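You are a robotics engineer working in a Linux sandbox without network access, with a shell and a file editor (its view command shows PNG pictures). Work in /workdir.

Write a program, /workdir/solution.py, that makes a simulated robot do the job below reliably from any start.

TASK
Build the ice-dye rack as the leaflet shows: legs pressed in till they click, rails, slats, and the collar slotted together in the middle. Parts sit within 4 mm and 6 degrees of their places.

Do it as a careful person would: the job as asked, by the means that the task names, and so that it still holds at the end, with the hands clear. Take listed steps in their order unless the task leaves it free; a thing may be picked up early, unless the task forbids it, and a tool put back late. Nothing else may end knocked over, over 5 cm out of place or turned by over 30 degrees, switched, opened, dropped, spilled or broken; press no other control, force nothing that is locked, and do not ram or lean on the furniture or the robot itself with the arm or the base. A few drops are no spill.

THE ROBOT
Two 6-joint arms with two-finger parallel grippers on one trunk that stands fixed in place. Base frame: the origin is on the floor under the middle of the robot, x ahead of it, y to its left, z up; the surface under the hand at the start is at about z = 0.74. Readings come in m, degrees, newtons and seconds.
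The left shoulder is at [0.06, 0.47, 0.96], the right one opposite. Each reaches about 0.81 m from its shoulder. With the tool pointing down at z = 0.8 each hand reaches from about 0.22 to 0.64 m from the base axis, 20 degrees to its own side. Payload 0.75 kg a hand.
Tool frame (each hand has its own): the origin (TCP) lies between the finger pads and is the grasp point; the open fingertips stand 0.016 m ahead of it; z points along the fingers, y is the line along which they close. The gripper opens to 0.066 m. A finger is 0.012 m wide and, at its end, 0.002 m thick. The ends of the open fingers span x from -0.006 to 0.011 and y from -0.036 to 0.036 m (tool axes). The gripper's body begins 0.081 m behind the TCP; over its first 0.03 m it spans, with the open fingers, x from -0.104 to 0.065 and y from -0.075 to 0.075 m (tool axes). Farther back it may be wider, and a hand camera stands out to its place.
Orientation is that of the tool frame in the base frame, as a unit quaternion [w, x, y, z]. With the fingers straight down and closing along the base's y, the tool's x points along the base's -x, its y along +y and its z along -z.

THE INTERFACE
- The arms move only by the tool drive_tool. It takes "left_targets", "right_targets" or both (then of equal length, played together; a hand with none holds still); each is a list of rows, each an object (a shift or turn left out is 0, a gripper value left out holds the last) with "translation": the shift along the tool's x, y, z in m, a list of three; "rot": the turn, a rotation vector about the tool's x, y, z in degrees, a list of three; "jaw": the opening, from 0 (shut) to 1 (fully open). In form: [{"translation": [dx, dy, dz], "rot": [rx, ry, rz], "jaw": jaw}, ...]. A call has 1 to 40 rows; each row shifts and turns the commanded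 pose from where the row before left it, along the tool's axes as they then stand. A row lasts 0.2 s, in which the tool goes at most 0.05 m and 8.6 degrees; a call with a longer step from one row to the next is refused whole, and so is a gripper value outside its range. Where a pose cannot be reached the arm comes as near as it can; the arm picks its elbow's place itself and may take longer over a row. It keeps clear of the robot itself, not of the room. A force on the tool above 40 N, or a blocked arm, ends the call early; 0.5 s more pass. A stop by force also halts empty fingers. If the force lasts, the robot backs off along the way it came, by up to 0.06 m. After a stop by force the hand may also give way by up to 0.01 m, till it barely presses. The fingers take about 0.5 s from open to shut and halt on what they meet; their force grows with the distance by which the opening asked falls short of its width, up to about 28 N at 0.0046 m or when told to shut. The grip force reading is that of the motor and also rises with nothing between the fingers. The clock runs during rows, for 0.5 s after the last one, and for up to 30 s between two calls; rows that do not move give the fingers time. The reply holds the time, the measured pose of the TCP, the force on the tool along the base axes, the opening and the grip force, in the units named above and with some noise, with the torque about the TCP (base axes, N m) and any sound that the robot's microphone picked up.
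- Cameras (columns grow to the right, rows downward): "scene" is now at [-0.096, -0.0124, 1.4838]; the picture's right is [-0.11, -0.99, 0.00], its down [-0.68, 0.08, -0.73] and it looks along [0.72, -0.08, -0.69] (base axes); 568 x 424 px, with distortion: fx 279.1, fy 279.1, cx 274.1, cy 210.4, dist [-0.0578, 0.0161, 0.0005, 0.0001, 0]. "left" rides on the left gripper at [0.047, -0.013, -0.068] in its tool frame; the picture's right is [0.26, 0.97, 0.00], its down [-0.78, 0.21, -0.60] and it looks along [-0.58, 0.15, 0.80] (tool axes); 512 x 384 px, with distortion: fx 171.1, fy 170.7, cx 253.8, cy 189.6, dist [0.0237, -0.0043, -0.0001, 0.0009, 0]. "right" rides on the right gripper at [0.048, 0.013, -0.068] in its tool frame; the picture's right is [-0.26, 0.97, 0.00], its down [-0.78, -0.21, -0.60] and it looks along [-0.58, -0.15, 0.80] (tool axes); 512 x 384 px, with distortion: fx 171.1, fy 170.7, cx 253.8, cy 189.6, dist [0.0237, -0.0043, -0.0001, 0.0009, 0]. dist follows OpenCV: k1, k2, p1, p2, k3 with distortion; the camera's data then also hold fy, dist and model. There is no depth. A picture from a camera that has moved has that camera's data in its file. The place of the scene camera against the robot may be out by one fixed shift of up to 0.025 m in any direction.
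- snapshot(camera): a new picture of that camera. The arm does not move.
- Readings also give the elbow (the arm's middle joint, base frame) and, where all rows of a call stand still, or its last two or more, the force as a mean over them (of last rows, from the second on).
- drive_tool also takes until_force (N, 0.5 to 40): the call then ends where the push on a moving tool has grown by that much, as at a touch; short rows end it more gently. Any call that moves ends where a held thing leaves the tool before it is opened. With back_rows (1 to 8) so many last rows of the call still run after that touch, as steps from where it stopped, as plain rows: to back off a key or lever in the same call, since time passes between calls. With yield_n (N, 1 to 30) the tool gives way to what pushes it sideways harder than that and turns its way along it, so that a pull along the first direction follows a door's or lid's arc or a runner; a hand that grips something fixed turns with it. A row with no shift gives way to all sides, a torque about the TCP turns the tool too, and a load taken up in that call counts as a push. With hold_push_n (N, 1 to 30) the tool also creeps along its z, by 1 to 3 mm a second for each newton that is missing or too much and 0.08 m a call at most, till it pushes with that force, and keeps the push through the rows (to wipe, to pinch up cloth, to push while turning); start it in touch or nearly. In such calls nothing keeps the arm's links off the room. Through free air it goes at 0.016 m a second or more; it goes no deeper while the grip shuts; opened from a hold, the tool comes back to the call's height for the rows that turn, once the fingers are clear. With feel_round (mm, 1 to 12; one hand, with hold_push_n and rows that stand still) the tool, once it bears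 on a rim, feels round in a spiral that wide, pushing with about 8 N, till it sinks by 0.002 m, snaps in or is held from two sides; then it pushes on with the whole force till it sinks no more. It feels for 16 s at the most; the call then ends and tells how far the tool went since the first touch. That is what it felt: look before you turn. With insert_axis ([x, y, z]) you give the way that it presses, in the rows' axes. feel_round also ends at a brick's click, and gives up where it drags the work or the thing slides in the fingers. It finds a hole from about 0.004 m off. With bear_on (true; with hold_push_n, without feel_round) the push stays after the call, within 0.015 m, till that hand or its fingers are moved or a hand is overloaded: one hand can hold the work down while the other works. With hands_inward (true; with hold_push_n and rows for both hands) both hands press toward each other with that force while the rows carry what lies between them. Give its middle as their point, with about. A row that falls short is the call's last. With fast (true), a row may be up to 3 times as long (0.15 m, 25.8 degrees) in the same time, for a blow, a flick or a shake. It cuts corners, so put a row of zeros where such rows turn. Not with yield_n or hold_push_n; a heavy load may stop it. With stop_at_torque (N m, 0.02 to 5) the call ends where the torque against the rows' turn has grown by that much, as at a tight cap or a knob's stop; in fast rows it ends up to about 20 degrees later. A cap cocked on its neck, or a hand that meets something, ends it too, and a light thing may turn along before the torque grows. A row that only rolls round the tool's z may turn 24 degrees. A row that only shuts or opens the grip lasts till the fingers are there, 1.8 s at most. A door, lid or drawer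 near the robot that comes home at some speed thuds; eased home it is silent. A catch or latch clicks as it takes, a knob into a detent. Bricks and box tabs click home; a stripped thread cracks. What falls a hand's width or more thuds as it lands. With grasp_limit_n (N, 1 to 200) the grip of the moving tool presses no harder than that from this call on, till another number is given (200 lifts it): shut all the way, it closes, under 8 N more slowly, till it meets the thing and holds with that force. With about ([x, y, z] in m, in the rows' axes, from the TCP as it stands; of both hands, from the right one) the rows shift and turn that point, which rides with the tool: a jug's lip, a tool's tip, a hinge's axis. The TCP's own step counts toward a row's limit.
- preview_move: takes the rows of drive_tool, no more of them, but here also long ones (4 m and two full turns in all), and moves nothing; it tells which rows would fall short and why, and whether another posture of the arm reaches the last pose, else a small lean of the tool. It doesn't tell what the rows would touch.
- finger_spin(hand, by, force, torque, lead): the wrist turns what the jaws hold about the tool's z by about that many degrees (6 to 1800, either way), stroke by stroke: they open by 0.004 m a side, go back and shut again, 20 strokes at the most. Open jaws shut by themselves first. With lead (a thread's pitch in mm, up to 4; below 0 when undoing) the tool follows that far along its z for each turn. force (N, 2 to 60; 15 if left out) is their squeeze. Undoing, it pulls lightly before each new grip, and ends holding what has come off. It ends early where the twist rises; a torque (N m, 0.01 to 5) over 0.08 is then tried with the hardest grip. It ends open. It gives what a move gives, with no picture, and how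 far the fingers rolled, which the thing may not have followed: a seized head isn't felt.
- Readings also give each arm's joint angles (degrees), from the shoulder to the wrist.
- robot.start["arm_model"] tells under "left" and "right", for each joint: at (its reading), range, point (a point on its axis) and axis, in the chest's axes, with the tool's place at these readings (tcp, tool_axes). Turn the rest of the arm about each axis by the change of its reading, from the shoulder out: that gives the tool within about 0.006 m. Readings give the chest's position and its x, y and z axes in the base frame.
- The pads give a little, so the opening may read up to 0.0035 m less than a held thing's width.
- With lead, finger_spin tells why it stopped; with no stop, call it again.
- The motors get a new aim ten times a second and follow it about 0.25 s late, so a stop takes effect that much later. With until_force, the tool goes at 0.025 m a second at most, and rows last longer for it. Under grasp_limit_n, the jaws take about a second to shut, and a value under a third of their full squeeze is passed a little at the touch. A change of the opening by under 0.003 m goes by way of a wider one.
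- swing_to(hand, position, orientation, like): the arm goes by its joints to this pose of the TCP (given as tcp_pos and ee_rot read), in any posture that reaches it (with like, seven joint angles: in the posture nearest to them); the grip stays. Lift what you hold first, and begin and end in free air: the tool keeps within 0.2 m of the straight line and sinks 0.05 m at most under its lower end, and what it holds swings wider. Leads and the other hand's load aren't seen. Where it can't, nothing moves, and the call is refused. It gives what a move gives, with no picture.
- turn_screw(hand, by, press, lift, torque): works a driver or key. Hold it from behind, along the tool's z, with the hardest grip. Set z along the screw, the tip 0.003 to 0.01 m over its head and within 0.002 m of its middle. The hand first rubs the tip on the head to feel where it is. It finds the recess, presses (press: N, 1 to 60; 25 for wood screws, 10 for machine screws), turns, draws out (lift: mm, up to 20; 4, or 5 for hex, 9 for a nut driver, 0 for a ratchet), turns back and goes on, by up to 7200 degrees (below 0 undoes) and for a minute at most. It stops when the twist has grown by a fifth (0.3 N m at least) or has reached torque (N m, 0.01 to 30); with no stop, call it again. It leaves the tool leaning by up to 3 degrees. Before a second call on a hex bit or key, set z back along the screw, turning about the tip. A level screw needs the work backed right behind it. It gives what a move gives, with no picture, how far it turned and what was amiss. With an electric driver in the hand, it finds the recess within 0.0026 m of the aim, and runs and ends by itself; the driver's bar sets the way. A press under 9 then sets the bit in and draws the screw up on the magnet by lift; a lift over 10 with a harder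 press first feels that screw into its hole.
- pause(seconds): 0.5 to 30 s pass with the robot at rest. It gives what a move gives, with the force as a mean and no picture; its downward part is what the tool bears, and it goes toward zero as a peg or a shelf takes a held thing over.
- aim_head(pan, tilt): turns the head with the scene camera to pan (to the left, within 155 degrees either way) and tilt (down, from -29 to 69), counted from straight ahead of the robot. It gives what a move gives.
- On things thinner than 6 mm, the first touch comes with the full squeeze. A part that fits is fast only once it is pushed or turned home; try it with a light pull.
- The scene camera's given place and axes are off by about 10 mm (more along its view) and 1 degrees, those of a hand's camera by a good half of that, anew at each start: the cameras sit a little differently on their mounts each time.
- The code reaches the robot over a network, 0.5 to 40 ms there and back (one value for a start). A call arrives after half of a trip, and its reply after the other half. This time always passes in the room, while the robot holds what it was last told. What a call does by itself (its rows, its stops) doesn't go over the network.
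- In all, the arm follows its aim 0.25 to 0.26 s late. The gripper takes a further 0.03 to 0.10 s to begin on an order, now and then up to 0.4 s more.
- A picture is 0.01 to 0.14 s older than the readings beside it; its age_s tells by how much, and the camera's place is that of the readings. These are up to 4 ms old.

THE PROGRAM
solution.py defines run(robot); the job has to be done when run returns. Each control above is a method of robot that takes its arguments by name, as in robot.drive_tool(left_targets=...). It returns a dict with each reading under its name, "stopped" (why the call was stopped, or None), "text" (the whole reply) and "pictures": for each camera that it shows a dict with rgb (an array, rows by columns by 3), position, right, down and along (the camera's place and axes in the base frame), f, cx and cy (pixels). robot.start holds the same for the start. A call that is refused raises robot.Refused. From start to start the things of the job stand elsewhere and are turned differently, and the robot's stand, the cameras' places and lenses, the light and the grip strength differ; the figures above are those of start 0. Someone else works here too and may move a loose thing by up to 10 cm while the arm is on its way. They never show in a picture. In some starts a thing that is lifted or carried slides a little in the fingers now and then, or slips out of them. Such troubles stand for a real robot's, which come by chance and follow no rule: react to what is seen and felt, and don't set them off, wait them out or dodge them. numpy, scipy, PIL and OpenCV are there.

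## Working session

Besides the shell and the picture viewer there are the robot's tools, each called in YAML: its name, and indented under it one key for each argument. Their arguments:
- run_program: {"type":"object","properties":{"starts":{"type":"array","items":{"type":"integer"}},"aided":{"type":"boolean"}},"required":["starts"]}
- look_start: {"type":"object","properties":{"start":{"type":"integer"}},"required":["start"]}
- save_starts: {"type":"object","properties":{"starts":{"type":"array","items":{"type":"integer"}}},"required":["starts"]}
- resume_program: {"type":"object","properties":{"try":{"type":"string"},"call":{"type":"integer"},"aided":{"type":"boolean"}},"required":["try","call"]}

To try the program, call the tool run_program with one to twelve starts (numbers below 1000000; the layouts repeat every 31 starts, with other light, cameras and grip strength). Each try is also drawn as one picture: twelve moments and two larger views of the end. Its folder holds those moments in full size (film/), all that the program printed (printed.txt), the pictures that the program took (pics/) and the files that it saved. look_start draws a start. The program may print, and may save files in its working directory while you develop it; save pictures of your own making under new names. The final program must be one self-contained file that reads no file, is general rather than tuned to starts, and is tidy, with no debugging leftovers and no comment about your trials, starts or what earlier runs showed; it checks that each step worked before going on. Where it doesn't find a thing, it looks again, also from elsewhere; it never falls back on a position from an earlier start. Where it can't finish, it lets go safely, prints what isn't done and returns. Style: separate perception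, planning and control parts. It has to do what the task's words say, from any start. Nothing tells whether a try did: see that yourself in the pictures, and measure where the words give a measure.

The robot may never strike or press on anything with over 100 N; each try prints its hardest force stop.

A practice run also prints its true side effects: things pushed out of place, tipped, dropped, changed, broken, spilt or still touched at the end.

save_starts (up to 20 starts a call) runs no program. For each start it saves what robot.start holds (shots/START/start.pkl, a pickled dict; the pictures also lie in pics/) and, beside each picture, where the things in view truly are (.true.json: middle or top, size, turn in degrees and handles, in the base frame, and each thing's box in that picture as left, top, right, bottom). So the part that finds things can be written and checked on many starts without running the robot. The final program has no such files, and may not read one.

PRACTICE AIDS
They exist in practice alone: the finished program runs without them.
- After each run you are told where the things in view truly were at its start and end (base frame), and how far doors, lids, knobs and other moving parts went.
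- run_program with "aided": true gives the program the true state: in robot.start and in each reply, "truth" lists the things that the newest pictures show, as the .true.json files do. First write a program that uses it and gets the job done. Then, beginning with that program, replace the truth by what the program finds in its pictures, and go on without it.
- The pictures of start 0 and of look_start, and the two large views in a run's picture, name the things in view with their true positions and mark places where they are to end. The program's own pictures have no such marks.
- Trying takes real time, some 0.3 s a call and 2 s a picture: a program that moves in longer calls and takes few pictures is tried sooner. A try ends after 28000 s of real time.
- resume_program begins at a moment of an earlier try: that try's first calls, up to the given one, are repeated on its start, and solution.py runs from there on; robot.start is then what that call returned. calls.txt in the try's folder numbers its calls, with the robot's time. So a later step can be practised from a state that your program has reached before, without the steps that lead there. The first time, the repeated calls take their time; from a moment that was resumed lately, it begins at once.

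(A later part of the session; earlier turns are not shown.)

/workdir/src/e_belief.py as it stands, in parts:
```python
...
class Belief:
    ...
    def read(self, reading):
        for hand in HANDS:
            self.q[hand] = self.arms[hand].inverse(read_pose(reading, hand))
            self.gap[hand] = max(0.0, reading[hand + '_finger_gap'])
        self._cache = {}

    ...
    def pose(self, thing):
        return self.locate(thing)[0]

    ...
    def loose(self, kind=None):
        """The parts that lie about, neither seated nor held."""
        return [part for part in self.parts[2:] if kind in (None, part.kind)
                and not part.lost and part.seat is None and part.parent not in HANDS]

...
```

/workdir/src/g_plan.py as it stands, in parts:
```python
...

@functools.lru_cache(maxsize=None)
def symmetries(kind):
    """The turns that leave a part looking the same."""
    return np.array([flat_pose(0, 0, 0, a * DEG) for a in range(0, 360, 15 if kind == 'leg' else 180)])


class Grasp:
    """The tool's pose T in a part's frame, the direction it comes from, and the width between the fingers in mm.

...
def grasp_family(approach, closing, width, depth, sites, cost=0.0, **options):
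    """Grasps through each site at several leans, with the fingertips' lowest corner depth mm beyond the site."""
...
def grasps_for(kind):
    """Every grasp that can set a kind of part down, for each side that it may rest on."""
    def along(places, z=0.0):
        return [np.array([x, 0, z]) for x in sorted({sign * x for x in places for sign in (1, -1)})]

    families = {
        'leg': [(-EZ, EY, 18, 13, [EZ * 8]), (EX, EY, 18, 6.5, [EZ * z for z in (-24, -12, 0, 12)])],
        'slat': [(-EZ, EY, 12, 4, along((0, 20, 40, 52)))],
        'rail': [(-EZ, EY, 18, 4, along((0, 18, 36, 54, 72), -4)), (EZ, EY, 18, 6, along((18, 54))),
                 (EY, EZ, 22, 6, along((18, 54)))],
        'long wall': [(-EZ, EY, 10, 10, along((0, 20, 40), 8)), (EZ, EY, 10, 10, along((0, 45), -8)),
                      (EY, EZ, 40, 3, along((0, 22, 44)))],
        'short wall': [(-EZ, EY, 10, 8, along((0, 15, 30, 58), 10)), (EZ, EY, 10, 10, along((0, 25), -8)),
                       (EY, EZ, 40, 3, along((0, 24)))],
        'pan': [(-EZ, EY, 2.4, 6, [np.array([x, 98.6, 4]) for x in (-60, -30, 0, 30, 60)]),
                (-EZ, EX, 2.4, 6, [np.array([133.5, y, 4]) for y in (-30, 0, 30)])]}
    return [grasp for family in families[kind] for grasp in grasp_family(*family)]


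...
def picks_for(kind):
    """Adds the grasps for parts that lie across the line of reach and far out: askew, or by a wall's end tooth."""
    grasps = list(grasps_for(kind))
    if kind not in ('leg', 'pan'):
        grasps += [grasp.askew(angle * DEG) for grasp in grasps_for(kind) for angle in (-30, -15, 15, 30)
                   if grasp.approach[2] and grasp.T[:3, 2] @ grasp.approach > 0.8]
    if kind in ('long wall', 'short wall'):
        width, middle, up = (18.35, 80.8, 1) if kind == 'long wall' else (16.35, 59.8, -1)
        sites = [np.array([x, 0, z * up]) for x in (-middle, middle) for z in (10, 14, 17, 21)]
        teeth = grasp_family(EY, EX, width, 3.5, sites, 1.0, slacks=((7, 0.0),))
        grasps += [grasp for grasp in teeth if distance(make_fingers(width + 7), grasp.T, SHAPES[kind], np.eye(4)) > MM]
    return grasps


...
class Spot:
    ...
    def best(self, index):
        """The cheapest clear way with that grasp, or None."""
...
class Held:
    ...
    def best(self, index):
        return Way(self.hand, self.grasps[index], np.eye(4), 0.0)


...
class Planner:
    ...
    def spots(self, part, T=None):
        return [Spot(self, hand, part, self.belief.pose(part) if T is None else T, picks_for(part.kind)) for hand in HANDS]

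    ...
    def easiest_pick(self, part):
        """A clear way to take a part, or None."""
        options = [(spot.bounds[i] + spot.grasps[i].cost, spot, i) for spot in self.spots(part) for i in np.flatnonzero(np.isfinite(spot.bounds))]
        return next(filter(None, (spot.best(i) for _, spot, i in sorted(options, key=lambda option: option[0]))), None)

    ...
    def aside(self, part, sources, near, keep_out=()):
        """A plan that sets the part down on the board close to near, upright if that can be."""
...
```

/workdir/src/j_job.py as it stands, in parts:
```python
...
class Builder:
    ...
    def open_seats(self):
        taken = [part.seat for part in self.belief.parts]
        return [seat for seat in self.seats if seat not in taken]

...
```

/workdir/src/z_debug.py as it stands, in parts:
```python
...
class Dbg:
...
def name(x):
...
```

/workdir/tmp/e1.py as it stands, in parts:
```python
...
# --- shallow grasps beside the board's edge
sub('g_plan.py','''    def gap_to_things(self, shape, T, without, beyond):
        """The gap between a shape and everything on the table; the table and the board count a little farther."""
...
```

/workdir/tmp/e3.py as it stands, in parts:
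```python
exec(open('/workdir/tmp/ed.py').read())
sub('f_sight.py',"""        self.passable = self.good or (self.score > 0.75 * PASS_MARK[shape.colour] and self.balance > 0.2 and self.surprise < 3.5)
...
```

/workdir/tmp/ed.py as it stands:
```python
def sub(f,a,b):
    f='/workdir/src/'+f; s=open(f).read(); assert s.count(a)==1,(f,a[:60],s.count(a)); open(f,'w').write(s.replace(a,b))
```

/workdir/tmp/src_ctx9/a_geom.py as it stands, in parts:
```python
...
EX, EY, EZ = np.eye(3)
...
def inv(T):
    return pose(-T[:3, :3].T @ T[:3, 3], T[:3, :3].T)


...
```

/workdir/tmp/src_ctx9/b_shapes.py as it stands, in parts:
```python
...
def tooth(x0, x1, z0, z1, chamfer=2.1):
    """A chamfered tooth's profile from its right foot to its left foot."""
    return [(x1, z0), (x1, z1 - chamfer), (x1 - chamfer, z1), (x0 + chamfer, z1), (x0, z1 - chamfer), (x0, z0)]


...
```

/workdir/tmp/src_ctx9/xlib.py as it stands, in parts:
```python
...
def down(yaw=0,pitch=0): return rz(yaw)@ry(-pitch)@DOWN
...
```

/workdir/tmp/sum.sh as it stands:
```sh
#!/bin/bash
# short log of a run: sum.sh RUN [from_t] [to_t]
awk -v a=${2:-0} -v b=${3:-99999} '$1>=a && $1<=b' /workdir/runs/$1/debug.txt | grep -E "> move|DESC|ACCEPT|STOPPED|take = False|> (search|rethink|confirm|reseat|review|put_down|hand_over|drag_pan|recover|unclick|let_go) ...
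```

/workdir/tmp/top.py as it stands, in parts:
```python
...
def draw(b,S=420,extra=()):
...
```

```bash
cd /workdir; cat > tmp/m2.py <<'E'
src=open('/workdir/tmp/mock.py').read()
import sys; sys.argv=['mock.py','0.07','20']
exec(src)
B=Dbg.b; b=B.belief; pl=B.planner
p=b.loose('leg')[0]; T=b.pose(p); print('leg',T.round(3)); print('pan',b.pose(b.pan).round(3)); print('in pan',(inv(b.pose(b.pan))@T).round(3))
print('easiest',name(pl.easiest_pick(p)))
for s in pl.spots(p): print(s.hand,np.isfinite(s.bounds).sum(),[ (i,round(float(s.bounds[i]),1),bool(s.best(i))) for i in np.flatnonzero(np.isfinite(s.bounds))])
seat=B.open_seats()[0]; print(name(seat))
for m in (pl.direct,pl.transfer,pl.relay,pl.detour): print(m.__name__,name(m(p,pl.spots(p),seat)))
print('aside',name(pl.aside(p,pl.spots(p),T[:2,3])))
exec(open('/workdir/tmp/top.py').read().split("exec(open")[0]+'\n'+'COL='+open('/workdir/tmp/top.py').read().split('COL=')[1].split('if __name__')[0])
cv2.imwrite('/workdir/tmp/a.png',draw(b,800))
E
timeout 300 python tmp/m2.py; cat tmp/p3.py
```

```text
20 Not done: 1 x leg, 2 x rail, 5 x slat, 2 x long wall, 2 x short wall
   sim 157 s, cpu 28 s
leg [[ 0.  -0.5 -0.9  0.4]
 [ 0.   0.9 -0.5 -0.3]
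 [ 1.   0.   0.   0.8]
 [ 0.   0.   0.   1. ]]
pan [[ 1.   0.   0.   0.4]
 [-0.   1.  -0.  -0.1]
 [-0.   0.   1.   0.8]
 [ 0.   0.   0.   1. ]]
in pan [[-0.  -0.5 -0.8 -0. ]
 [ 0.   0.8 -0.5 -0.2]
 [ 1.  -0.  -0.  -0. ]
 [ 0.   0.   0.   1. ]]
easiest None
left 0 []
right 0 []
seat(leg 105 -68)
direct plan cinf None None -> None None
transfer plan cinf None None -> None None
relay plan cinf None None -> None None
detour plan cinf None None -> None None
aside plan cinf None None -> None None
# coverage: one part of the due kind dropped at random
import sys; _b=sys.argv; sys.argv=['x']
exec(open('/workdir/tmp/p2.py').read().split("if _a[0]")[0])
exec(open('/workdir/tmp/top.py').read().split("\n",2)[2].split("if __name__")[0])
seed,N=int(_b[1]),int(_b[2]); rng=np.random.default_rng(seed); stats=collections.Counter(); ims=[]
kinds=_b[3].split(',') if len(_b)>3 else ['leg','rail','slat','long wall','short wall']
for n in range(N):
    layout=int(rng.integers(31)); kind=kinds[n%len(kinds)]
    m=Magic(truth_belief(layout)); b=m.belief
    while len([s for s in m.open_seats() if s.kind==kind])>1 or m.open_seats()[0].kind!=kind:
        if not m.step(): break
    p=b.loose(kind)[0]; B=b.pose(b.board); pan=b.pose(b.pan)
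    for _ in range(500):
        ri=int(rng.integers(len(RESTING[kind]))) if 'wall' not in kind else int(rng.integers(1,3)); R=RESTING[kind][ri]; h=(np.abs(R)@p.shape.half)[2]
        x,y=rng.uniform(0.27,0.64),rng.uniform(-0.5,0.42)
        inpan=(np.abs(apply(inv(pan),(x,y,pan[2,3])))<b.pan.shape.half).all()
        onb=(np.abs(apply(inv(B),(x,y,0))[:2])<b.board.shape.half[:2]).all()
        T=flat_pose(x,y,(pan[2,3]+PAN_FLOOR if inpan else BOARD_TOP if onb else TABLE)+h+0.0005,rng.uniform(0,6.28))@pose(R=R)
        if x>B[0,3]-0.19 and min([distance(p.shape,T,q.shape,b.pose(q)) for q in b.things() if q is not p]+[distance(p.shape,T,s,B) for s in (FITTINGS,LEAFLET,b.board.shape)])>0: break
    b.shift(p,T); im=draw(b,330); cv2.circle(im,(int((0.52-y)*330),int((0.86-x)*330)),9,(0,0,255),1); m.out=[]; t=time.time()
    ok=m.go(m.open_seats()[0].step+1); stats[kind,bool(ok)]+=1
    if not ok or len(m.out)>2 or time.time()-t>15: print(n,layout,kind,ri,'inpan' if inpan else '',T[:3,3]*1000,m.out,'%.0fs'%(time.time()-t),flush=True)
    if not ok: cv2.putText(im,str(n),(5,20),0,0.7,(0,0,255),2); ims.append(im)
print(sorted(stats.items()))
if ims:
    while len(ims)%3: ims.append(ims[0]*0+255)
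    cv2.imwrite(f'/workdir/tmp/cov{seed}.png',np.vstack([np.hstack(ims[i:i+3]) for i in range(0,len(ims),3)]))
```

View /workdir/tmp/a.png

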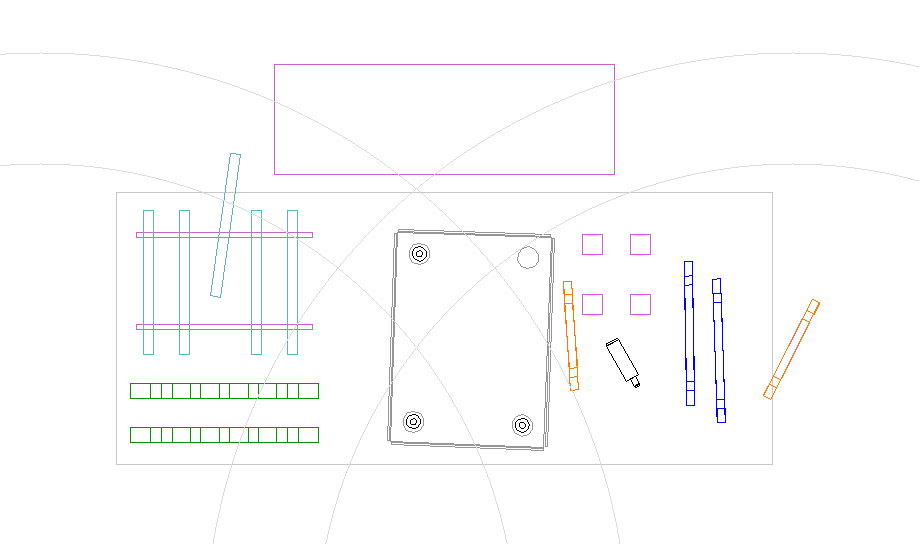

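```bash
cd /workdir; cat > tmp/e4.py <<'E'
exec(open('/workdir/tmp/ed.py').read())
sub('g_plan.py','''@functools.lru_cache(maxsize=None)
def grasps_for(kind):
    """Every grasp that can set a kind of part down, for each side that it may rest on."""
    def along(places, z=0.0):
        return [np.array([x, 0, z]) for x in sorted({sign * x for x in places for sign in (1, -1)})]

    families = {
''','''def grasp_sites(kind):
    """The arguments of grasp_family for each side that a kind of part may rest on."""
    def along(places, z=0.0):
        return [np.array([x, 0, z]) for x in sorted({sign * x for x in places for sign in (1, -1)})]

    return {
''')
sub('g_plan.py','''for y in (-30, 0, 30)])]}
    return [grasp for family in families[kind] for grasp in grasp_family(*family)]
''','''for y in (-30, 0, 30)])]}[kind]


@functools.lru_cache(maxsize=None)
def grasps_for(kind):
    """Every grasp that can set a kind of part down."""
    return [grasp for family in grasp_sites(kind) for grasp in grasp_family(*family)]
''')
sub('g_plan.py','''    """Adds the grasps for parts that lie across the line of reach and far out: askew, or by a wall's end tooth."""
    grasps = list(grasps_for(kind))
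''','''    """Adds the grasps for parts that lie awkwardly: with the hand turned round, askew, or by a wall's end tooth."""
    grasps = list(grasps_for(kind))
    grasps += [grasp for approach, closing, *rest in grasp_sites(kind) if not approach[2]
               for grasp in grasp_family(approach, -closing, *rest, cost=0.3)]
''')
sub('g_plan.py','''        teeth = grasp_family(EY, EX, width, 3.5, sites, 1.0, slacks=((7, 0.0),))
''','''        teeth = [grasp for closing in (EX, -EX) for grasp in grasp_family(EY, closing, width, 3.5, sites, 1.0, slacks=((7, 0.0),))]
''')
E
python tmp/e4.py; (timeout 560 python tmp/p3.py 11 60 > tmp/c11.txt 2>&1 & timeout 560 python tmp/p3.py 12 60 > tmp/c12.txt 2>&1; wait); cut -c1-250 tmp/c11.txt tmp/c12.txt
```

```text
4 20 short wall 2  [329. 417. 745.] ['FAIL short wall [array([329., 417., 745.]), array([ 441., -193.,  769.])]'] 28s
9 30 short wall 2  [592.  85. 754.] ['FAIL short wall [array([592.,  85., 754.])]'] 4s
51 19 rail 2  [478. 119. 758.] ['FAIL rail [array([478., 119., 758.])]'] 6s
[(('leg', True), 12), (('long wall', True), 12), (('rail', False), 1), (('rail', True), 11), (('short wall', False), 2), (('short wall', True), 10), (('slat', True), 12)]
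9 24 short wall 2  [596. -99. 754.] ['FAIL short wall [array([596., -99., 754.])]'] 4s
14 22 short wall 2  [607.  45. 754.] ['FAIL short wall [array([607.,  45., 754.])]'] 4s
26 16 rail 1  [617.  -2. 758.] ['FAIL rail [array([617.,  -2., 758.])]'] 4s
29 24 short wall 2  [ 400. -419.  754.] ['FAIL short wall [array([ 400., -419.,  754.])]'] 7s
34 12 short wall 2  [ 598. -135.  754.] ['FAIL short wall [array([ 598., -135.,  754.])]'] 3s
39 22 short wall 1 inpan [439. -31. 758.] ['FAIL short wall [array([439., -31., 758.])]'] 20s
45 25 leg 2  [ 598. -182.  758.] ['FAIL leg [array([ 598., -182.,  758.])]'] 5s
[(('leg', False), 1), (('leg', True), 11), (('long wall', True), 12), (('rail', False), 1), (('rail', True), 11), (('short wall', False), 5), (('short wall', True), 7), (('slat', True), 12)]
```

```bash
cd /workdir; python -c "
import cv2,numpy as np
a=cv2.imread('tmp/cov11.png');b=cv2.imread('tmp/cov12.png');cv2.imwrite('tmp/a.png',np.vstack([a,b]))"; ./mk.sh src/z_debug.py
```

```text
(no output)
```

View /workdir/tmp/a.png

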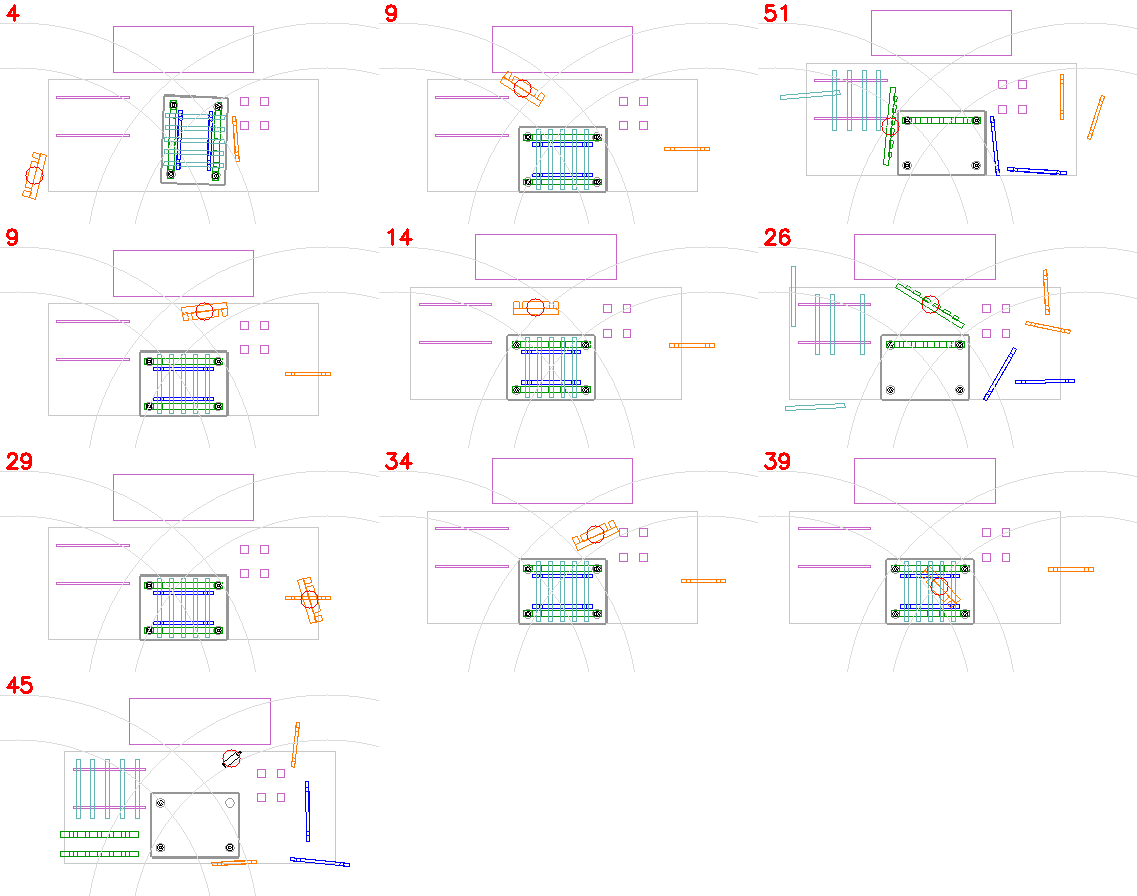

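run_program:
  starts: [113,98,97,99,100,101,102,103,105,106,107,108]
  aided: true

```text
start 113: the program ran to its end; ended at 1043 s after 645 calls; force stops 0; side effects: none; picture: runs/023_start113/film.png
truly, at the start (base frame, m): drip pan middle [0.436, -0.068, 0.761], turned -2.0 degrees; notched rail middle [0.317, 0.24, 0.76], turned -90.0 degrees; notched rail middle [0.372, 0.24, 0.76], turned -90.0 degrees; rack slat middle [0.507, 0.335, 0.761], turned -90.0 degrees; rack slat middle [0.507, 0.29, 0.761], turned -90.0 degrees; rack slat middle [0.579, 0.239, 0.76], turned -98.0 degrees; rack slat middle [0.507, 0.2, 0.761], turned -90.0 degrees; rack slat middle [0.507, 0.155, 0.761], turned -90.0 degrees; long collar wall middle [0.422, -0.378, 0.769], turned -178.0 degrees; short collar wall middle [0.441, -0.193, 0.769], turned 3.0 degrees; long collar wall middle [0.444, -0.341, 0.769], turned -179.0 degrees; short collar wall middle [0.424, -0.469, 0.765], turned 153.0 degrees; rack leg middle [0.297, -0.287, 0.781], turned -98.0 degrees; rack leg middle [0.431, -0.244, 0.781], turned -179.0 degrees; rack leg middle [0.534, -0.4, 0.781], turned -90.0 degrees; rack leg middle [0.663, -0.36, 0.749], turned -92.0 degrees
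truly, at the end (base frame, m): drip pan middle [0.439, -0.066, 0.761], turned -2.0 degrees; notched rail middle [0.441, 0.001, 0.821], turned 178.0 degrees; notched rail middle [0.438, -0.135, 0.821], turned -2.0 degrees; rack slat middle [0.511, -0.069, 0.83], turned 179.0 degrees; rack slat middle [0.476, -0.069, 0.83], turned 178.0 degrees; rack slat middle [0.439, -0.067, 0.83], turned 179.0 degrees; rack slat middle [0.367, -0.063, 0.83], turned 179.0 degrees; rack slat middle [0.404, -0.067, 0.83], turned 178.0 degrees; long collar wall middle [0.437, -0.111, 0.856], turned 179.0 degrees; short collar wall middle [0.505, -0.067, 0.856], turned -92.0 degrees; long collar wall middle [0.44, -0.019, 0.856], turned -1.0 degrees; short collar wall middle [0.373, -0.064, 0.856], turned -93.0 degrees; rack leg middle [0.332, -0.131, 0.791], turned -167.0 degrees; rack leg middle [0.336, 0.005, 0.791], turned 30.0 degrees; rack leg middle [0.542, -0.137, 0.791], turned -58.0 degrees; tie-dyed t-shirt middle [0.627, 0.497, 0.772], its own corners (two of the hem, then the upper outer ends) [[0.623, 0.576, 0.741], [0.631, 0.504, 0.741], [0.529, 0.448, 0.741], [0.704, 0.552, 0.741]], the middle of its top edge [0.604, 0.413, 0.745], 21% lying open
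The rack is built.

start 98: the simulator could not run this start; take another

start 97: the program ran to its end; ended at 958 s after 599 calls; force stops 0; side effects: none; picture: runs/023_start97/film.png
truly, at the start (base frame, m): drip pan middle [0.551, -0.012, 0.761], turned -87.0 degrees; notched rail middle [0.367, 0.29, 0.76], turned -90.0 degrees; notched rail middle [0.422, 0.29, 0.76], turned -90.0 degrees; rack slat middle [0.557, 0.385, 0.761], turned -90.0 degrees; rack slat middle [0.557, 0.34, 0.761], turned -90.0 degrees; rack slat middle [0.557, 0.295, 0.761], turned -90.0 degrees; rack slat middle [0.557, 0.25, 0.761], turned -90.0 degrees; rack slat middle [0.557, 0.205, 0.761], turned -90.0 degrees; long collar wall middle [0.328, -0.308, 0.769], turned -78.0 degrees; short collar wall middle [0.56, -0.348, 0.769], turned 162.0 degrees; long collar wall middle [0.442, -0.26, 0.769], turned -90.0 degrees; short collar wall middle [0.412, -0.359, 0.769], turned 90.0 degrees; rack leg middle [0.38, -0.362, 0.781], turned 159.0 degrees; rack leg middle [0.405, -0.086, 0.781], turned 179.0 degrees; rack leg middle [0.562, -0.404, 0.772], turned -37.0 degrees; rack leg middle [0.49, -0.297, 0.781], turned 61.0 degrees
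truly, at the end (base frame, m): drip pan middle [0.434, 0.012, 0.761], turned -88.0 degrees; notched rail middle [0.367, 0.009, 0.821], turned -88.0 degrees; notched rail middle [0.503, 0.014, 0.821], turned 92.0 degrees; rack slat middle [0.431, 0.047, 0.83], turned -88.0 degrees; rack slat middle [0.431, 0.083, 0.83], turned -88.0 degrees; rack slat middle [0.436, -0.025, 0.83], turned -88.0 degrees; rack slat middle [0.435, 0.012, 0.83], turned -88.0 degrees; rack slat middle [0.437, -0.061, 0.83], turned -88.0 degrees; long collar wall middle [0.388, 0.01, 0.856], turned 92.0 degrees; short collar wall middle [0.436, -0.054, 0.856], turned -178.0 degrees; long collar wall middle [0.48, 0.013, 0.856], turned 92.0 degrees; short collar wall middle [0.433, 0.078, 0.856], turned 2.0 degrees; rack leg middle [0.37, -0.095, 0.791], turned -163.0 degrees; rack leg middle [0.498, 0.119, 0.791], turned -88.0 degrees; rack leg middle [0.362, 0.114, 0.791], turned -35.0 degrees; rack leg middle [0.506, -0.091, 0.791], turned 123.0 degrees
The rack is built.

start 99: the program ran to its end; ended at 977 s after 636 calls; force stops 0; side effects: none; picture: runs/023_start99/film.png
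truly, at the start (base frame, m): drip pan middle [0.528, -0.135, 0.761], turned -90.0 degrees; notched rail middle [0.367, 0.14, 0.76], turned -90.0 degrees; notched rail middle [0.422, 0.14, 0.76], turned -90.0 degrees; rack slat middle [0.557, 0.235, 0.761], turned -90.0 degrees; rack slat middle [0.628, 0.182, 0.76], turned -92.0 degrees; rack slat middle [0.557, 0.145, 0.761], turned -90.0 degrees; rack slat middle [0.557, 0.1, 0.761], turned -90.0 degrees; rack slat middle [0.657, -0.071, 0.755], turned 173.0 degrees; long collar wall middle [0.378, -0.41, 0.769], turned -90.0 degrees; short collar wall middle [0.668, -0.261, 0.769], turned 91.0 degrees; long collar wall middle [0.44, -0.378, 0.769], turned 93.0 degrees; short collar wall middle [0.568, -0.5, 0.769], turned -180.0 degrees; rack leg middle [0.309, -0.287, 0.772], turned 69.0 degrees; rack leg middle [0.311, -0.172, 0.772], turned 47.0 degrees; rack leg middle [0.671, -0.473, 0.781], turned -42.0 degrees; rack leg middle [0.47, -0.503, 0.781], turned 28.0 degrees
truly, at the end (base frame, m): drip pan middle [0.449, -0.139, 0.761], turned -91.0 degrees; notched rail middle [0.517, -0.139, 0.821], turned -91.0 degrees; notched rail middle [0.381, -0.138, 0.821], turned -91.0 degrees; rack slat middle [0.451, -0.067, 0.83], turned -90.0 degrees; rack slat middle [0.45, -0.102, 0.83], turned 90.0 degrees; rack slat middle [0.45, -0.139, 0.83], turned 90.0 degrees; rack slat middle [0.449, -0.174, 0.83], turned 90.0 degrees; rack slat middle [0.448, -0.211, 0.83], turned -91.0 degrees; long collar wall middle [0.495, -0.14, 0.856], turned -91.0 degrees; short collar wall middle [0.448, -0.205, 0.856], turned -1.0 degrees; long collar wall middle [0.403, -0.138, 0.856], turned 89.0 degrees; short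 collar wall middle [0.451, -0.073, 0.856], turned 179.0 degrees; rack leg middle [0.379, -0.243, 0.791], turned 68.0 degrees; rack leg middle [0.518, -0.035, 0.791], turned 122.0 degrees; rack leg middle [0.515, -0.245, 0.791], turned -13.0 degrees; rack leg middle [0.382, -0.033, 0.791], turned 73.0 degrees
The rack is built.

start 100: the program ran to its end; ended at 999 s after 609 calls; force stops 0; side effects: none; picture: runs/023_start100/film.png
truly, at the start (base frame, m): drip pan middle [0.516, -0.004, 0.761], turned -87.0 degrees; notched rail middle [0.364, 0.346, 0.76], turned 91.0 degrees; notched rail middle [0.348, 0.029, 0.76], turned 73.0 degrees; rack slat middle [0.557, 0.385, 0.761], turned -90.0 degrees; rack slat middle [0.481, 0.354, 0.76], turned 89.0 degrees; rack slat middle [0.48, 0.3, 0.76], turned -100.0 degrees; rack slat middle [0.557, 0.25, 0.761], turned -90.0 degrees; rack slat middle [0.557, 0.205, 0.761], turned -90.0 degrees; long collar wall middle [0.375, -0.373, 0.769], turned 77.0 degrees; short collar wall middle [0.666, -0.14, 0.769], turned 92.0 degrees; long collar wall middle [0.469, -0.414, 0.767], turned 85.0 degrees; short collar wall middle [0.571, -0.436, 0.765], turned -87.0 degrees; rack leg middle [0.515, -0.421, 0.772], turned 116.0 degrees; rack leg middle [0.308, -0.171, 0.772], turned 54.0 degrees; rack leg middle [0.69, -0.277, 0.772], turned 119.0 degrees; rack leg middle [0.442, -0.222, 0.781], turned -52.0 degrees
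truly, at the end (base frame, m): drip pan middle [0.443, 0.006, 0.761], turned -87.0 degrees; notched rail middle [0.512, 0.009, 0.821], turned -87.0 degrees; notched rail middle [0.376, 0.003, 0.821], turned 93.0 degrees; rack slat middle [0.441, 0.077, 0.83], turned -87.0 degrees; rack slat middle [0.442, 0.042, 0.83], turned 92.0 degrees; rack slat middle [0.448, -0.066, 0.83], turned -87.0 degrees; rack slat middle [0.444, 0.005, 0.83], turned -87.0 degrees; rack slat middle [0.446, -0.03, 0.83], turned -87.0 degrees; long collar wall middle [0.489, 0.007, 0.856], turned -87.0 degrees; short collar wall middle [0.446, -0.06, 0.856], turned 2.0 degrees; long collar wall middle [0.398, 0.003, 0.856], turned 93.0 degrees; short collar wall middle [0.44, 0.071, 0.856], turned 3.0 degrees; rack leg middle [0.516, -0.096, 0.791], turned 178.0 degrees; rack leg middle [0.38, -0.102, 0.791], turned 50.0 degrees; rack leg middle [0.37, 0.108, 0.791], turned 166.0 degrees; rack leg middle [0.506, 0.114, 0.791], turned -155.0 degrees
The rack is built.

start 101: the simulator could not run this start; take another

start 102: the program ran to its end; ended at 994 s after 614 calls; force stops 0; side effects: none; picture: runs/023_start102/film.png
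truly, at the start (base frame, m): drip pan middle [0.477, -0.135, 0.761], turned -90.0 degrees; notched rail middle [0.328, 0.04, 0.76], turned 93.0 degrees; notched rail middle [0.372, 0.14, 0.76], turned -90.0 degrees; rack slat middle [0.507, 0.235, 0.761], turned -90.0 degrees; rack slat middle [0.507, 0.19, 0.761], turned -90.0 degrees; rack slat middle [0.507, 0.145, 0.761], turned -90.0 degrees; rack slat middle [0.507, 0.1, 0.761], turned -90.0 degrees; rack slat middle [0.507, 0.055, 0.761], turned -90.0 degrees; long collar wall middle [0.315, -0.407, 0.769], turned -104.0 degrees; short collar wall middle [0.517, -0.44, 0.769], turned -180.0 degrees; long collar wall middle [0.392, -0.41, 0.769], turned -90.0 degrees; short collar wall middle [0.474, -0.536, 0.769], turned 118.0 degrees; rack leg middle [0.617, -0.233, 0.781], turned 8.0 degrees; rack leg middle [0.328, -0.127, 0.781], turned -133.0 degrees; rack leg middle [0.604, -0.281, 0.781], turned 9.0 degrees; rack leg middle [0.298, -0.213, 0.781], turned 113.0 degrees
truly, at the end (base frame, m): drip pan middle [0.478, -0.134, 0.761], turned -90.0 degrees; notched rail middle [0.546, -0.134, 0.821], turned 90.0 degrees; notched rail middle [0.41, -0.135, 0.821], turned -90.0 degrees; rack slat middle [0.478, -0.063, 0.83], turned -90.0 degrees; rack slat middle [0.479, -0.099, 0.83], turned 91.0 degrees; rack slat middle [0.479, -0.17, 0.83], turned 90.0 degrees; rack slat middle [0.478, -0.206, 0.83], turned 90.0 degrees; rack slat middle [0.478, -0.135, 0.83], turned 91.0 degrees; long collar wall middle [0.524, -0.134, 0.856], turned 90.0 degrees; short collar wall middle [0.478, -0.2, 0.856], turned -180.0 degrees; long collar wall middle [0.432, -0.134, 0.856], turned -90.0 degrees; short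 collar wall middle [0.478, -0.068, 0.856], turned 180.0 degrees; rack leg middle [0.546, -0.029, 0.791], turned 54.0 degrees; rack leg middle [0.411, -0.24, 0.791], turned -148.0 degrees; rack leg middle [0.41, -0.03, 0.791], turned 39.0 degrees; rack leg middle [0.547, -0.239, 0.791], turned 98.0 degrees
The rack is built.

start 103: the program ran to its end; ended at 955 s after 591 calls; force stops 0; side effects: none; picture: runs/023_start103/film.png
truly, at the start (base frame, m): drip pan middle [0.439, -0.035, 0.761], turned 2.0 degrees; notched rail middle [0.367, 0.29, 0.76], turned -90.0 degrees; notched rail middle [0.328, 0.226, 0.76], turned 88.0 degrees; rack slat middle [0.488, 0.446, 0.753], turned 90.0 degrees; rack slat middle [0.574, 0.249, 0.761], turned -98.0 degrees; rack slat middle [0.557, 0.295, 0.761], turned -90.0 degrees; rack slat middle [0.484, 0.131, 0.755], turned 97.0 degrees; rack slat middle [0.419, 0.258, 0.755], turned -164.0 degrees; long collar wall middle [0.398, -0.182, 0.769], turned 176.0 degrees; short collar wall middle [0.472, -0.286, 0.769], turned -179.0 degrees; long collar wall middle [0.476, -0.439, 0.76], turned -171.0 degrees; short collar wall middle [0.565, -0.323, 0.769], turned 5.0 degrees; rack leg middle [0.651, 0.091, 0.781], turned -54.0 degrees; rack leg middle [0.348, -0.321, 0.781], turned 125.0 degrees; rack leg middle [0.557, -0.197, 0.781], turned -69.0 degrees; rack leg middle [0.611, -0.043, 0.781], turned 117.0 degrees
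truly, at the end (base frame, m): drip pan middle [0.44, -0.034, 0.761], turned 2.0 degrees; notched rail middle [0.437, 0.033, 0.821], turned -178.0 degrees; notched rail middle [0.443, -0.103, 0.821], turned 2.0 degrees; rack slat middle [0.44, -0.035, 0.83], turned -178.0 degrees; rack slat middle [0.368, -0.037, 0.83], turned -178.0 degrees; rack slat middle [0.404, -0.036, 0.83], turned -178.0 degrees; rack slat middle [0.476, -0.034, 0.83], turned 2.0 degrees; rack slat middle [0.512, -0.031, 0.83], turned -178.0 degrees; long collar wall middle [0.442, -0.08, 0.856], turned 3.0 degrees; short collar wall middle [0.507, -0.031, 0.856], turned 92.0 degrees; long collar wall middle [0.439, 0.012, 0.856], turned 3.0 degrees; short collar wall middle [0.374, -0.037, 0.856], turned 92.0 degrees; rack leg middle [0.547, -0.098, 0.791], turned -156.0 degrees; rack leg middle [0.337, -0.106, 0.791], turned 142.0 degrees; rack leg middle [0.332, 0.029, 0.791], turned -39.0 degrees; rack leg middle [0.542, 0.038, 0.791], turned 63.0 degrees
The rack is built.

start 105: the program ran to its end; ended at 1536 s after 993 calls; force stops 0; side effects: none; picture: runs/023_start105/film.png
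truly, at the start (base frame, m): drip pan middle [0.527, -0.035, 0.761], turned -90.0 degrees; notched rail middle [0.367, 0.24, 0.76], turned -90.0 degrees; notched rail middle [0.425, 0.387, 0.759], turned 89.0 degrees; rack slat middle [0.557, 0.335, 0.761], turned -90.0 degrees; rack slat middle [0.557, 0.29, 0.761], turned -90.0 degrees; rack slat middle [0.557, 0.245, 0.761], turned -90.0 degrees; rack slat middle [0.557, 0.2, 0.761], turned -90.0 degrees; rack slat middle [0.557, 0.155, 0.761], turned -90.0 degrees; long collar wall middle [0.347, -0.363, 0.769], turned -98.0 degrees; short collar wall middle [0.383, -0.106, 0.769], turned 72.0 degrees; long collar wall middle [0.447, -0.28, 0.769], turned 99.0 degrees; short collar wall middle [0.466, -0.492, 0.76], turned 20.0 degrees; rack leg middle [0.567, -0.208, 0.781], turned 90.0 degrees; rack leg middle [0.498, -0.273, 0.781], turned 101.0 degrees; rack leg middle [0.643, -0.281, 0.781], turned -55.0 degrees; rack leg middle [0.666, -0.19, 0.781], turned 77.0 degrees
truly, at the end (base frame, m): drip pan middle [0.435, -0.036, 0.761], turned -90.0 degrees; notched rail middle [0.368, -0.034, 0.821], turned 90.0 degrees; notched rail middle [0.504, -0.037, 0.821], turned -90.0 degrees; rack slat middle [0.436, 0.0, 0.83], turned -91.0 degrees; rack slat middle [0.437, 0.037, 0.835], turned -92.0 degrees; rack slat middle [0.434, -0.035, 0.83], turned -91.0 degrees; rack slat middle [0.435, -0.108, 0.83], turned 89.0 degrees; rack slat middle [0.435, -0.072, 0.83], turned 9.0 degrees; long collar wall middle [0.347, -0.363, 0.769], turned -98.0 degrees; short collar wall middle [0.513, -0.378, 0.769], turned 45.0 degrees; long collar wall middle [0.47, -0.276, 0.754], turned 99.0 degrees; short collar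 wall middle [0.466, -0.492, 0.76], turned 20.0 degrees; rack leg middle [0.504, 0.069, 0.791], turned -151.0 degrees; rack leg middle [0.367, -0.14, 0.791], turned 129.0 degrees; rack leg middle [0.368, 0.07, 0.791], turned -27.0 degrees; rack leg middle [0.503, -0.141, 0.791], turned 47.0 degrees
Not done: 2 x long wall, 2 x short wall

start 106: the program ran to its end; ended at 1040 s after 665 calls; force stops 0; side effects: none; picture: runs/023_start106/film.png
truly, at the start (base frame, m): drip pan middle [0.464, -0.116, 0.761], turned 173.0 degrees; notched rail middle [0.317, 0.19, 0.76], turned -90.0 degrees; notched rail middle [0.372, 0.19, 0.76], turned -90.0 degrees; rack slat middle [0.508, 0.285, 0.761], turned -90.0 degrees; rack slat middle [0.508, 0.24, 0.761], turned -90.0 degrees; rack slat middle [0.508, 0.195, 0.761], turned -90.0 degrees; rack slat middle [0.508, 0.15, 0.761], turned -90.0 degrees; rack slat middle [0.508, 0.105, 0.761], turned -90.0 degrees; long collar wall middle [0.324, -0.456, 0.769], turned 83.0 degrees; short collar wall middle [0.617, -0.383, 0.769], turned -175.0 degrees; long collar wall middle [0.393, -0.36, 0.769], turned -90.0 degrees; short collar wall middle [0.436, -0.53, 0.745], turned 169.0 degrees; rack leg middle [0.29, -0.026, 0.781], turned -133.0 degrees; rack leg middle [0.538, -0.26, 0.781], turned -88.0 degrees; rack leg middle [0.265, -0.196, 0.772], turned -13.0 degrees; rack leg middle [0.429, -0.418, 0.781], turned -106.0 degrees
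truly, at the end (base frame, m): drip pan middle [0.425, -0.063, 0.761], turned 172.0 degrees; notched rail middle [0.417, -0.13, 0.821], turned 173.0 degrees; notched rail middle [0.434, 0.004, 0.821], turned 173.0 degrees; rack slat middle [0.462, -0.068, 0.83], turned 172.0 degrees; rack slat middle [0.354, -0.055, 0.83], turned 173.0 degrees; rack slat middle [0.497, -0.074, 0.83], turned 173.0 degrees; rack slat middle [0.426, -0.063, 0.83], turned 173.0 degrees; rack slat middle [0.39, -0.058, 0.83], turned 173.0 degrees; long collar wall middle [0.419, -0.109, 0.856], turned 173.0 degrees; short collar wall middle [0.36, -0.054, 0.856], turned -98.0 degrees; long collar wall middle [0.432, -0.018, 0.856], turned -7.0 degrees; short collar wall middle [0.491, -0.072, 0.856], turned -98.0 degrees; rack leg middle [0.33, 0.018, 0.791], turned -21.0 degrees; rack leg middle [0.538, -0.009, 0.791], turned -110.0 degrees; rack leg middle [0.312, -0.116, 0.791], turned -22.0 degrees; rack leg middle [0.52, -0.144, 0.791], turned 172.0 degrees
The rack is built.

start 107: the simulator could not run this start; take another

start 108: the simulator could not run this start; take another
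```

```bash
cd /workdir; ls runs | grep 023; for s in 98 101 107 108; do ls runs/023_start$s 2>/dev/null | head; tail -2 runs/023_start$s/debug.txt 2>/dev/null| cut -c1-200; done; free -m; python tmp/fe.py 023_start113 023_start97 023_start99 023_start100 023_start102 023_start103 023_start106 2>&1 | cut -c1-220
```

```text
023_start100
023_start101
023_start102
023_start103
023_start105
023_start106
023_start107
023_start108
023_start113
023_start97
023_start98
023_start99
debug.txt
looks
pics
printed.txt
solution.py
  19.8   20   look 3 right bo0:0.80/0.3 d[ 1.3 -5.6  8.1] [ 3.1 -3.4 -3.3] pa1:0.92/0.3 d[ 0.9 -5.4  6.6] [ 3.1 -3.4 -3.3] lo4:0.93/0.9 lo5:0.93/0.7 sh7:0.97/0.9 sh8:0.97/1.0 le17:0.82/1.0
  29.2   24   look 4 left bo0:0.95/0.3 d[-2.9 -2.2  0.6] [-0.4  0.6 -0.3] pa1:0.94/0.1 d[-2.6 -1.7  0.8] [-0.4  0.6 -0.3] sl10:0.98/0.6 sl11:0.98/0.7 sl12:0.98/0.7 sl13:0.98/0.6 sl14:0.98/0.5
debug.txt
looks
pics
printed.txt
solution.py
  43.8   32   > search
  49.3   33    look 8 scene bo0:0.87/0.8 pa1:0.78/1.0 ra2:0.83/1.0 ra3:0.81/1.0 lo4:0.94/1.0 lo5:0.92/1.0 sh7:0.89/1.0 sh8:0.87/1.0 sl10:0.96/1.0 sl11:0.96/1.0 sl12:0.97/1.0 sl13:0.96/1.0 sl14:0.95/1.
debug.txt
looks
pics
printed.txt
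solution.py
  19.4   16   look 2 left bo0:0.77/0.2 d[13.5 25.2 23.2] [-3.2  1.6  2.2] pa1:0.80/0.1 d[11.3 27.3 23.6] [-3.2  1.6  2.1] ra2:0.66/1.0 ra3:0.88/1.0 sl10:0.97/1.0 sl11:0.97/1.0 sl12:0.95/0.7 sl13:0.95/
  19.4   20   look 3 right bo0:0.80/0.3 d[3.  7.  5.1] [ 1.3 -0.6 -1.6] pa1:0.78/0.2 d[1.8 5.5 5. ] [ 1.3 -0.6 -1.3] lo4:0.81/1.0 sh8:0.89/1.0 le17:0.84/1.0 le20:0.80/1.0
debug.txt
looks
pics
printed.txt
solution.py
  20.0   18   look 2 left bo0:0.78/0.2 d[-41.   25.  -19.3] [ 2.2 -0.5 -6.9] ra2:0.79/1.0 ra3:0.79/0.7 sl10:0.95/0.7 sl11:0.97/1.0 sl13:0.99/1.0 sl14:0.97/1.0
  20.0   21   look 3 right bo0:0.90/0.3 d[-6.9 28.  -2.1] [ 0.2 -1.6 -3.1] pa1:0.84/0.4 d[-5.8 28.5 -2.9] [ 0.2 -1.6 -3. ] lo4:0.87/0.9 lo5:0.83/0.3 le17:0.81/1.0 le18:0.84/1.0 le20:0.87/1.0
               total        used        free      shared  buff/cache   available
Mem:            3984         312        3750          13          91        3672
Swap:              0           0           0
023_start113 ra2 1.6(0.7) ra3 1.2(0.7) lo4 1.4(0.6) lo5 1.3(0.7) sh7 0.7(0.5) sh8 1.1(0.9) sl10 2.3(1.7) sl11 1.2(0.7) sl12 1.2(1.1) sl13 2.4(2.3) sl14 1.2(1.5)
023_start97 ra2 1.4(0.9) ra3 1.3(1.8) lo4 0.8(0.6) lo5 1.0(0.1) sh7 1.6(1.4) sh8 0.8(0.7) sl10 1.3(0.9) sl11 2.1(2.0) sl12 1.2(0.6) sl13 1.2(1.1) sl14 1.4(0.8)
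023_start99 ra2 0.7(0.5) ra3 1.2(1.1) lo4 0.8(0.6) lo5 0.8(1.5) sh7 0.7(0.7) sh8 1.3(1.6) sl10 1.2(1.0) sl11 1.2(1.2) sl12 1.3(1.0) sl13 1.3(0.9) sl14 0.7(0.5)
023_start100 ra2 1.3(1.0) ra3 1.2(1.7) lo4 1.5(0.8) lo5 1.3(0.5) sh7 0.7(0.5) sh8 1.2(0.4) sl10 1.8(1.2) sl11 1.6(0.8) sl12 1.5(1.0) sl13 1.0(0.6) sl14 1.8(1.1)
023_start102 ra2 0.8(0.5) ra3 0.9(2.6) lo4 0.7(0.1) lo5 0.7(0.3) sh7 0.8(0.6) sh8 0.8(0.5) sl10 1.1(0.8) sl11 1.7(0.9) sl12 0.8(0.2) sl13 1.3(0.8) sl14 1.2(0.6)
023_start103 ra2 1.2(0.8) ra3 1.3(1.1) lo4 1.1(0.3) lo5 0.7(0.6) sh7 0.8(0.8) sh8 1.3(1.9) sl10 0.9(0.6) sl11 1.6(1.3) sl12 1.2(1.1) sl13 0.7(0.6) sl14 0.7(0.9)
023_start106 ra2 0.8(0.7) ra3 1.2(1.0) lo4 1.3(0.9) lo5 0.8(0.3) sh7 1.0(0.5) sh8 0.9(0.3) sl10 1.7(1.4) sl11 1.8(1.8) sl12 1.2(0.9) sl13 1.5(1.1) sl14 1.0(1.4)
rail 14 true mean [-0.1 -0.6 -0.7] sd [0.5 0.5 0. ] belief-true mean [-0.2 -0.1  0.3] sd [0.6 0.4 0.4] max [1.8 0.7 0.9]
long wall 14 true mean [-0.3  0.1 -0.7] sd [0.5 0.5 0. ] belief-true mean [ 0.3 -0.2  0.7] sd [0.5 0.3 0.1] max [1.1 0.6 1.1]
short wall 14 true mean [-0.1 -0.1 -0.7] sd [0.4 0.6 0. ] belief-true mean [0.2 0.  0.5] sd [0.5 0.3 0.2] max [0.8 0.5 1. ]
slat 35 true mean [-0.3 -0.5 -0.7] sd [0.7 0.9 0. ] belief-true mean [0.2 0.1 0.4] sd [0.4 0.3 0.2] max [1.  0.5 0.8]
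```

```bash
cd /workdir; tmp/sum.sh 023_start105 380 1540 | cut -c1-80 | head -150
```

```text
396 D True h 5.0 beside 0.9 []
402 ACCEPT? ra3 [1.1 2.6 3.4] 4.4 mm 3.3 deg
402 > confirm ra3 seat(rail 0 -68) 0.4
410 > reseat ra3 seat(rail 0 -68)
410 MOVE c0.3 ra3 r -30 -> r -30 seat(rail 0 -68)
445 D True h -0.3 beside 1.5 []
451 ACCEPT? ra3 [ 0.3 -0.3 -0. ] 0.5 mm 0.6 deg
451 MOVE c0.2 ra2 l 15 -> l 15 seat(rail 0 68)
493 D False h 11.7 beside 1.3 []
512 D True h 5.7 beside 0.7 []
519 ACCEPT? ra2 [0.5 3.3 5.4] 6.3 mm 3.8 deg
519 > confirm ra2 seat(rail 0 68) 0.4
535 > review 4
551 MOVE c3.0 sl13 l -30 HANDOVER -> r 30 seat(slat -72 0)
569 > hand_over sl13 plan c2.5 sl13 l -30 HANDOVER -> r 30 seat(slat -72 0)
621 D False h 8.3 beside 1.4 []
638 D False h 7.8 beside 2.4 []
640 > put_down sl13
665 MOVE c0.1 sl13 r 0 -> r 0 seat(slat -72 0)
699 D False h 8.9 beside 1.7 []
714 D False h 7.6 beside 1.5 []
716 > put_down sl13
734 > confirm ra2 seat(rail 0 68) 2
746 MOVE c0.3 sl13 r -15 -> r -15 seat(slat -72 0)
770 STOPPED stopped in row 9 (right hand): the held thing left the tool; the com
770 > recover
775 > search
785 > confirm ra2 seat(rail 0 68) 2
801 > review 4
816 MOVE c0.2 sl13 r -15 -> r -15 seat(slat -72 0)
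855 D False h 7.4 beside 2.7 []
870 D False h 8.0 beside 1.6 []
873 > put_down sl13
891 > confirm ra2 seat(rail 0 68) 2
903 MOVE c0.1 sl13 r 0 -> r 0 seat(slat -72 0)
910 < take = False
910 > search
916 > review 4
929 MOVE c1.3 sl13 r 0 -> r 0 seat(slat -72 0)
938 < take = False
938 MOVE c0.4 sl13 r 0 -> r 0 seat(slat -72 0)
967 D True h 6.1 beside 2.0 []
972 ACCEPT? sl13 [0.2 1.3 0.1] 1.3 mm 0.4 deg
972 MOVE c2.2 sl12 l -45 -> l -45 seat(slat -36 0)
1004 D False h 11.2 beside 1.0 []
1007 > hand_over sl12 plan c3.5 sl12 l -45 HANDOVER -> r 15 seat(slat -36 0)
1054 D False h 13.7 beside 2.0 []
1056 > put_down sl12
1079 > confirm ra2 seat(rail 0 68) 2
1102 > reseat ra2 seat(rail 0 68)
1102 > confirm sl13 seat(slat -72 0) 2
1106 > review 3
1116 > confirm sl13 seat(slat -72 0) 2
1132 > reseat sl13 seat(slat -72 0)
1132 > search
1136 MOVE c0.9 sl13 r 0 -> r 0 seat(slat 610 -356)
1167 MOVE c0.0 ra2 r 0 -> r 0 seat(rail 0 68)
1182 < take = False
1182 MOVE c0.0 ra2 r 0 -> r 0 seat(rail 0 68)
1209 D False h 11.9 beside 1.9 []
1230 D True h 0.1 beside 0.9 []
1236 ACCEPT? ra2 [ 0.4 -0.2 -0.1] 0.5 mm 0.2 deg
1236 > review 4
1246 MOVE c0.1 sl12 r 0 -> r 0 seat(slat -72 0)
1282 D False h 7.3 beside 0.9 []
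1297 D False h 7.6 beside 0.5 []
1300 > put_down sl12
1313 MOVE c0.0 sl12 r 0 -> r 0 seat(slat -72 0)
1344 D True h -0.5 beside 0.7 []
1349 ACCEPT? sl12 [ 0.  0. -0.] 0.1 mm 0.1 deg
1349 MOVE c0.8 sl13 r 0 -> r 0 seat(slat -36 0)
1382 D True h -1.1 beside 0.3 []
1388 ACCEPT? sl13 [ 0.2 -0.2 -0.1] 0.3 mm 0.2 deg
1388 MOVE c1.4 sl11 l -30 -> l -30 seat(slat 0 0)
1419 D False h 8.0 beside 0.8 []
1439 D True h 1.6 beside 1.8 []
1445 ACCEPT? sl11 [0.1 1.3 0. ] 1.3 mm 0.7 deg
1445 MOVE c0.5 sl14 l -15 -> l -15 seat(slat 36 0)
1475 D True h 6.4 beside 0.7 []
1481 ACCEPT? sl14 [-0.1  0.6  0.1] 0.6 mm 0.4 deg
1481 MOVE c0.4 sl10 l -15 -> l -15 seat(slat 72 0)
1508 D False h 7.5 beside 1.1 []
1523 D True h 6.1 beside 0.7 []
1531 ACCEPT? sl10 [ 0.6 -0.7  0.2] 1.0 mm 1.7 deg
1531 TIME CAP
```

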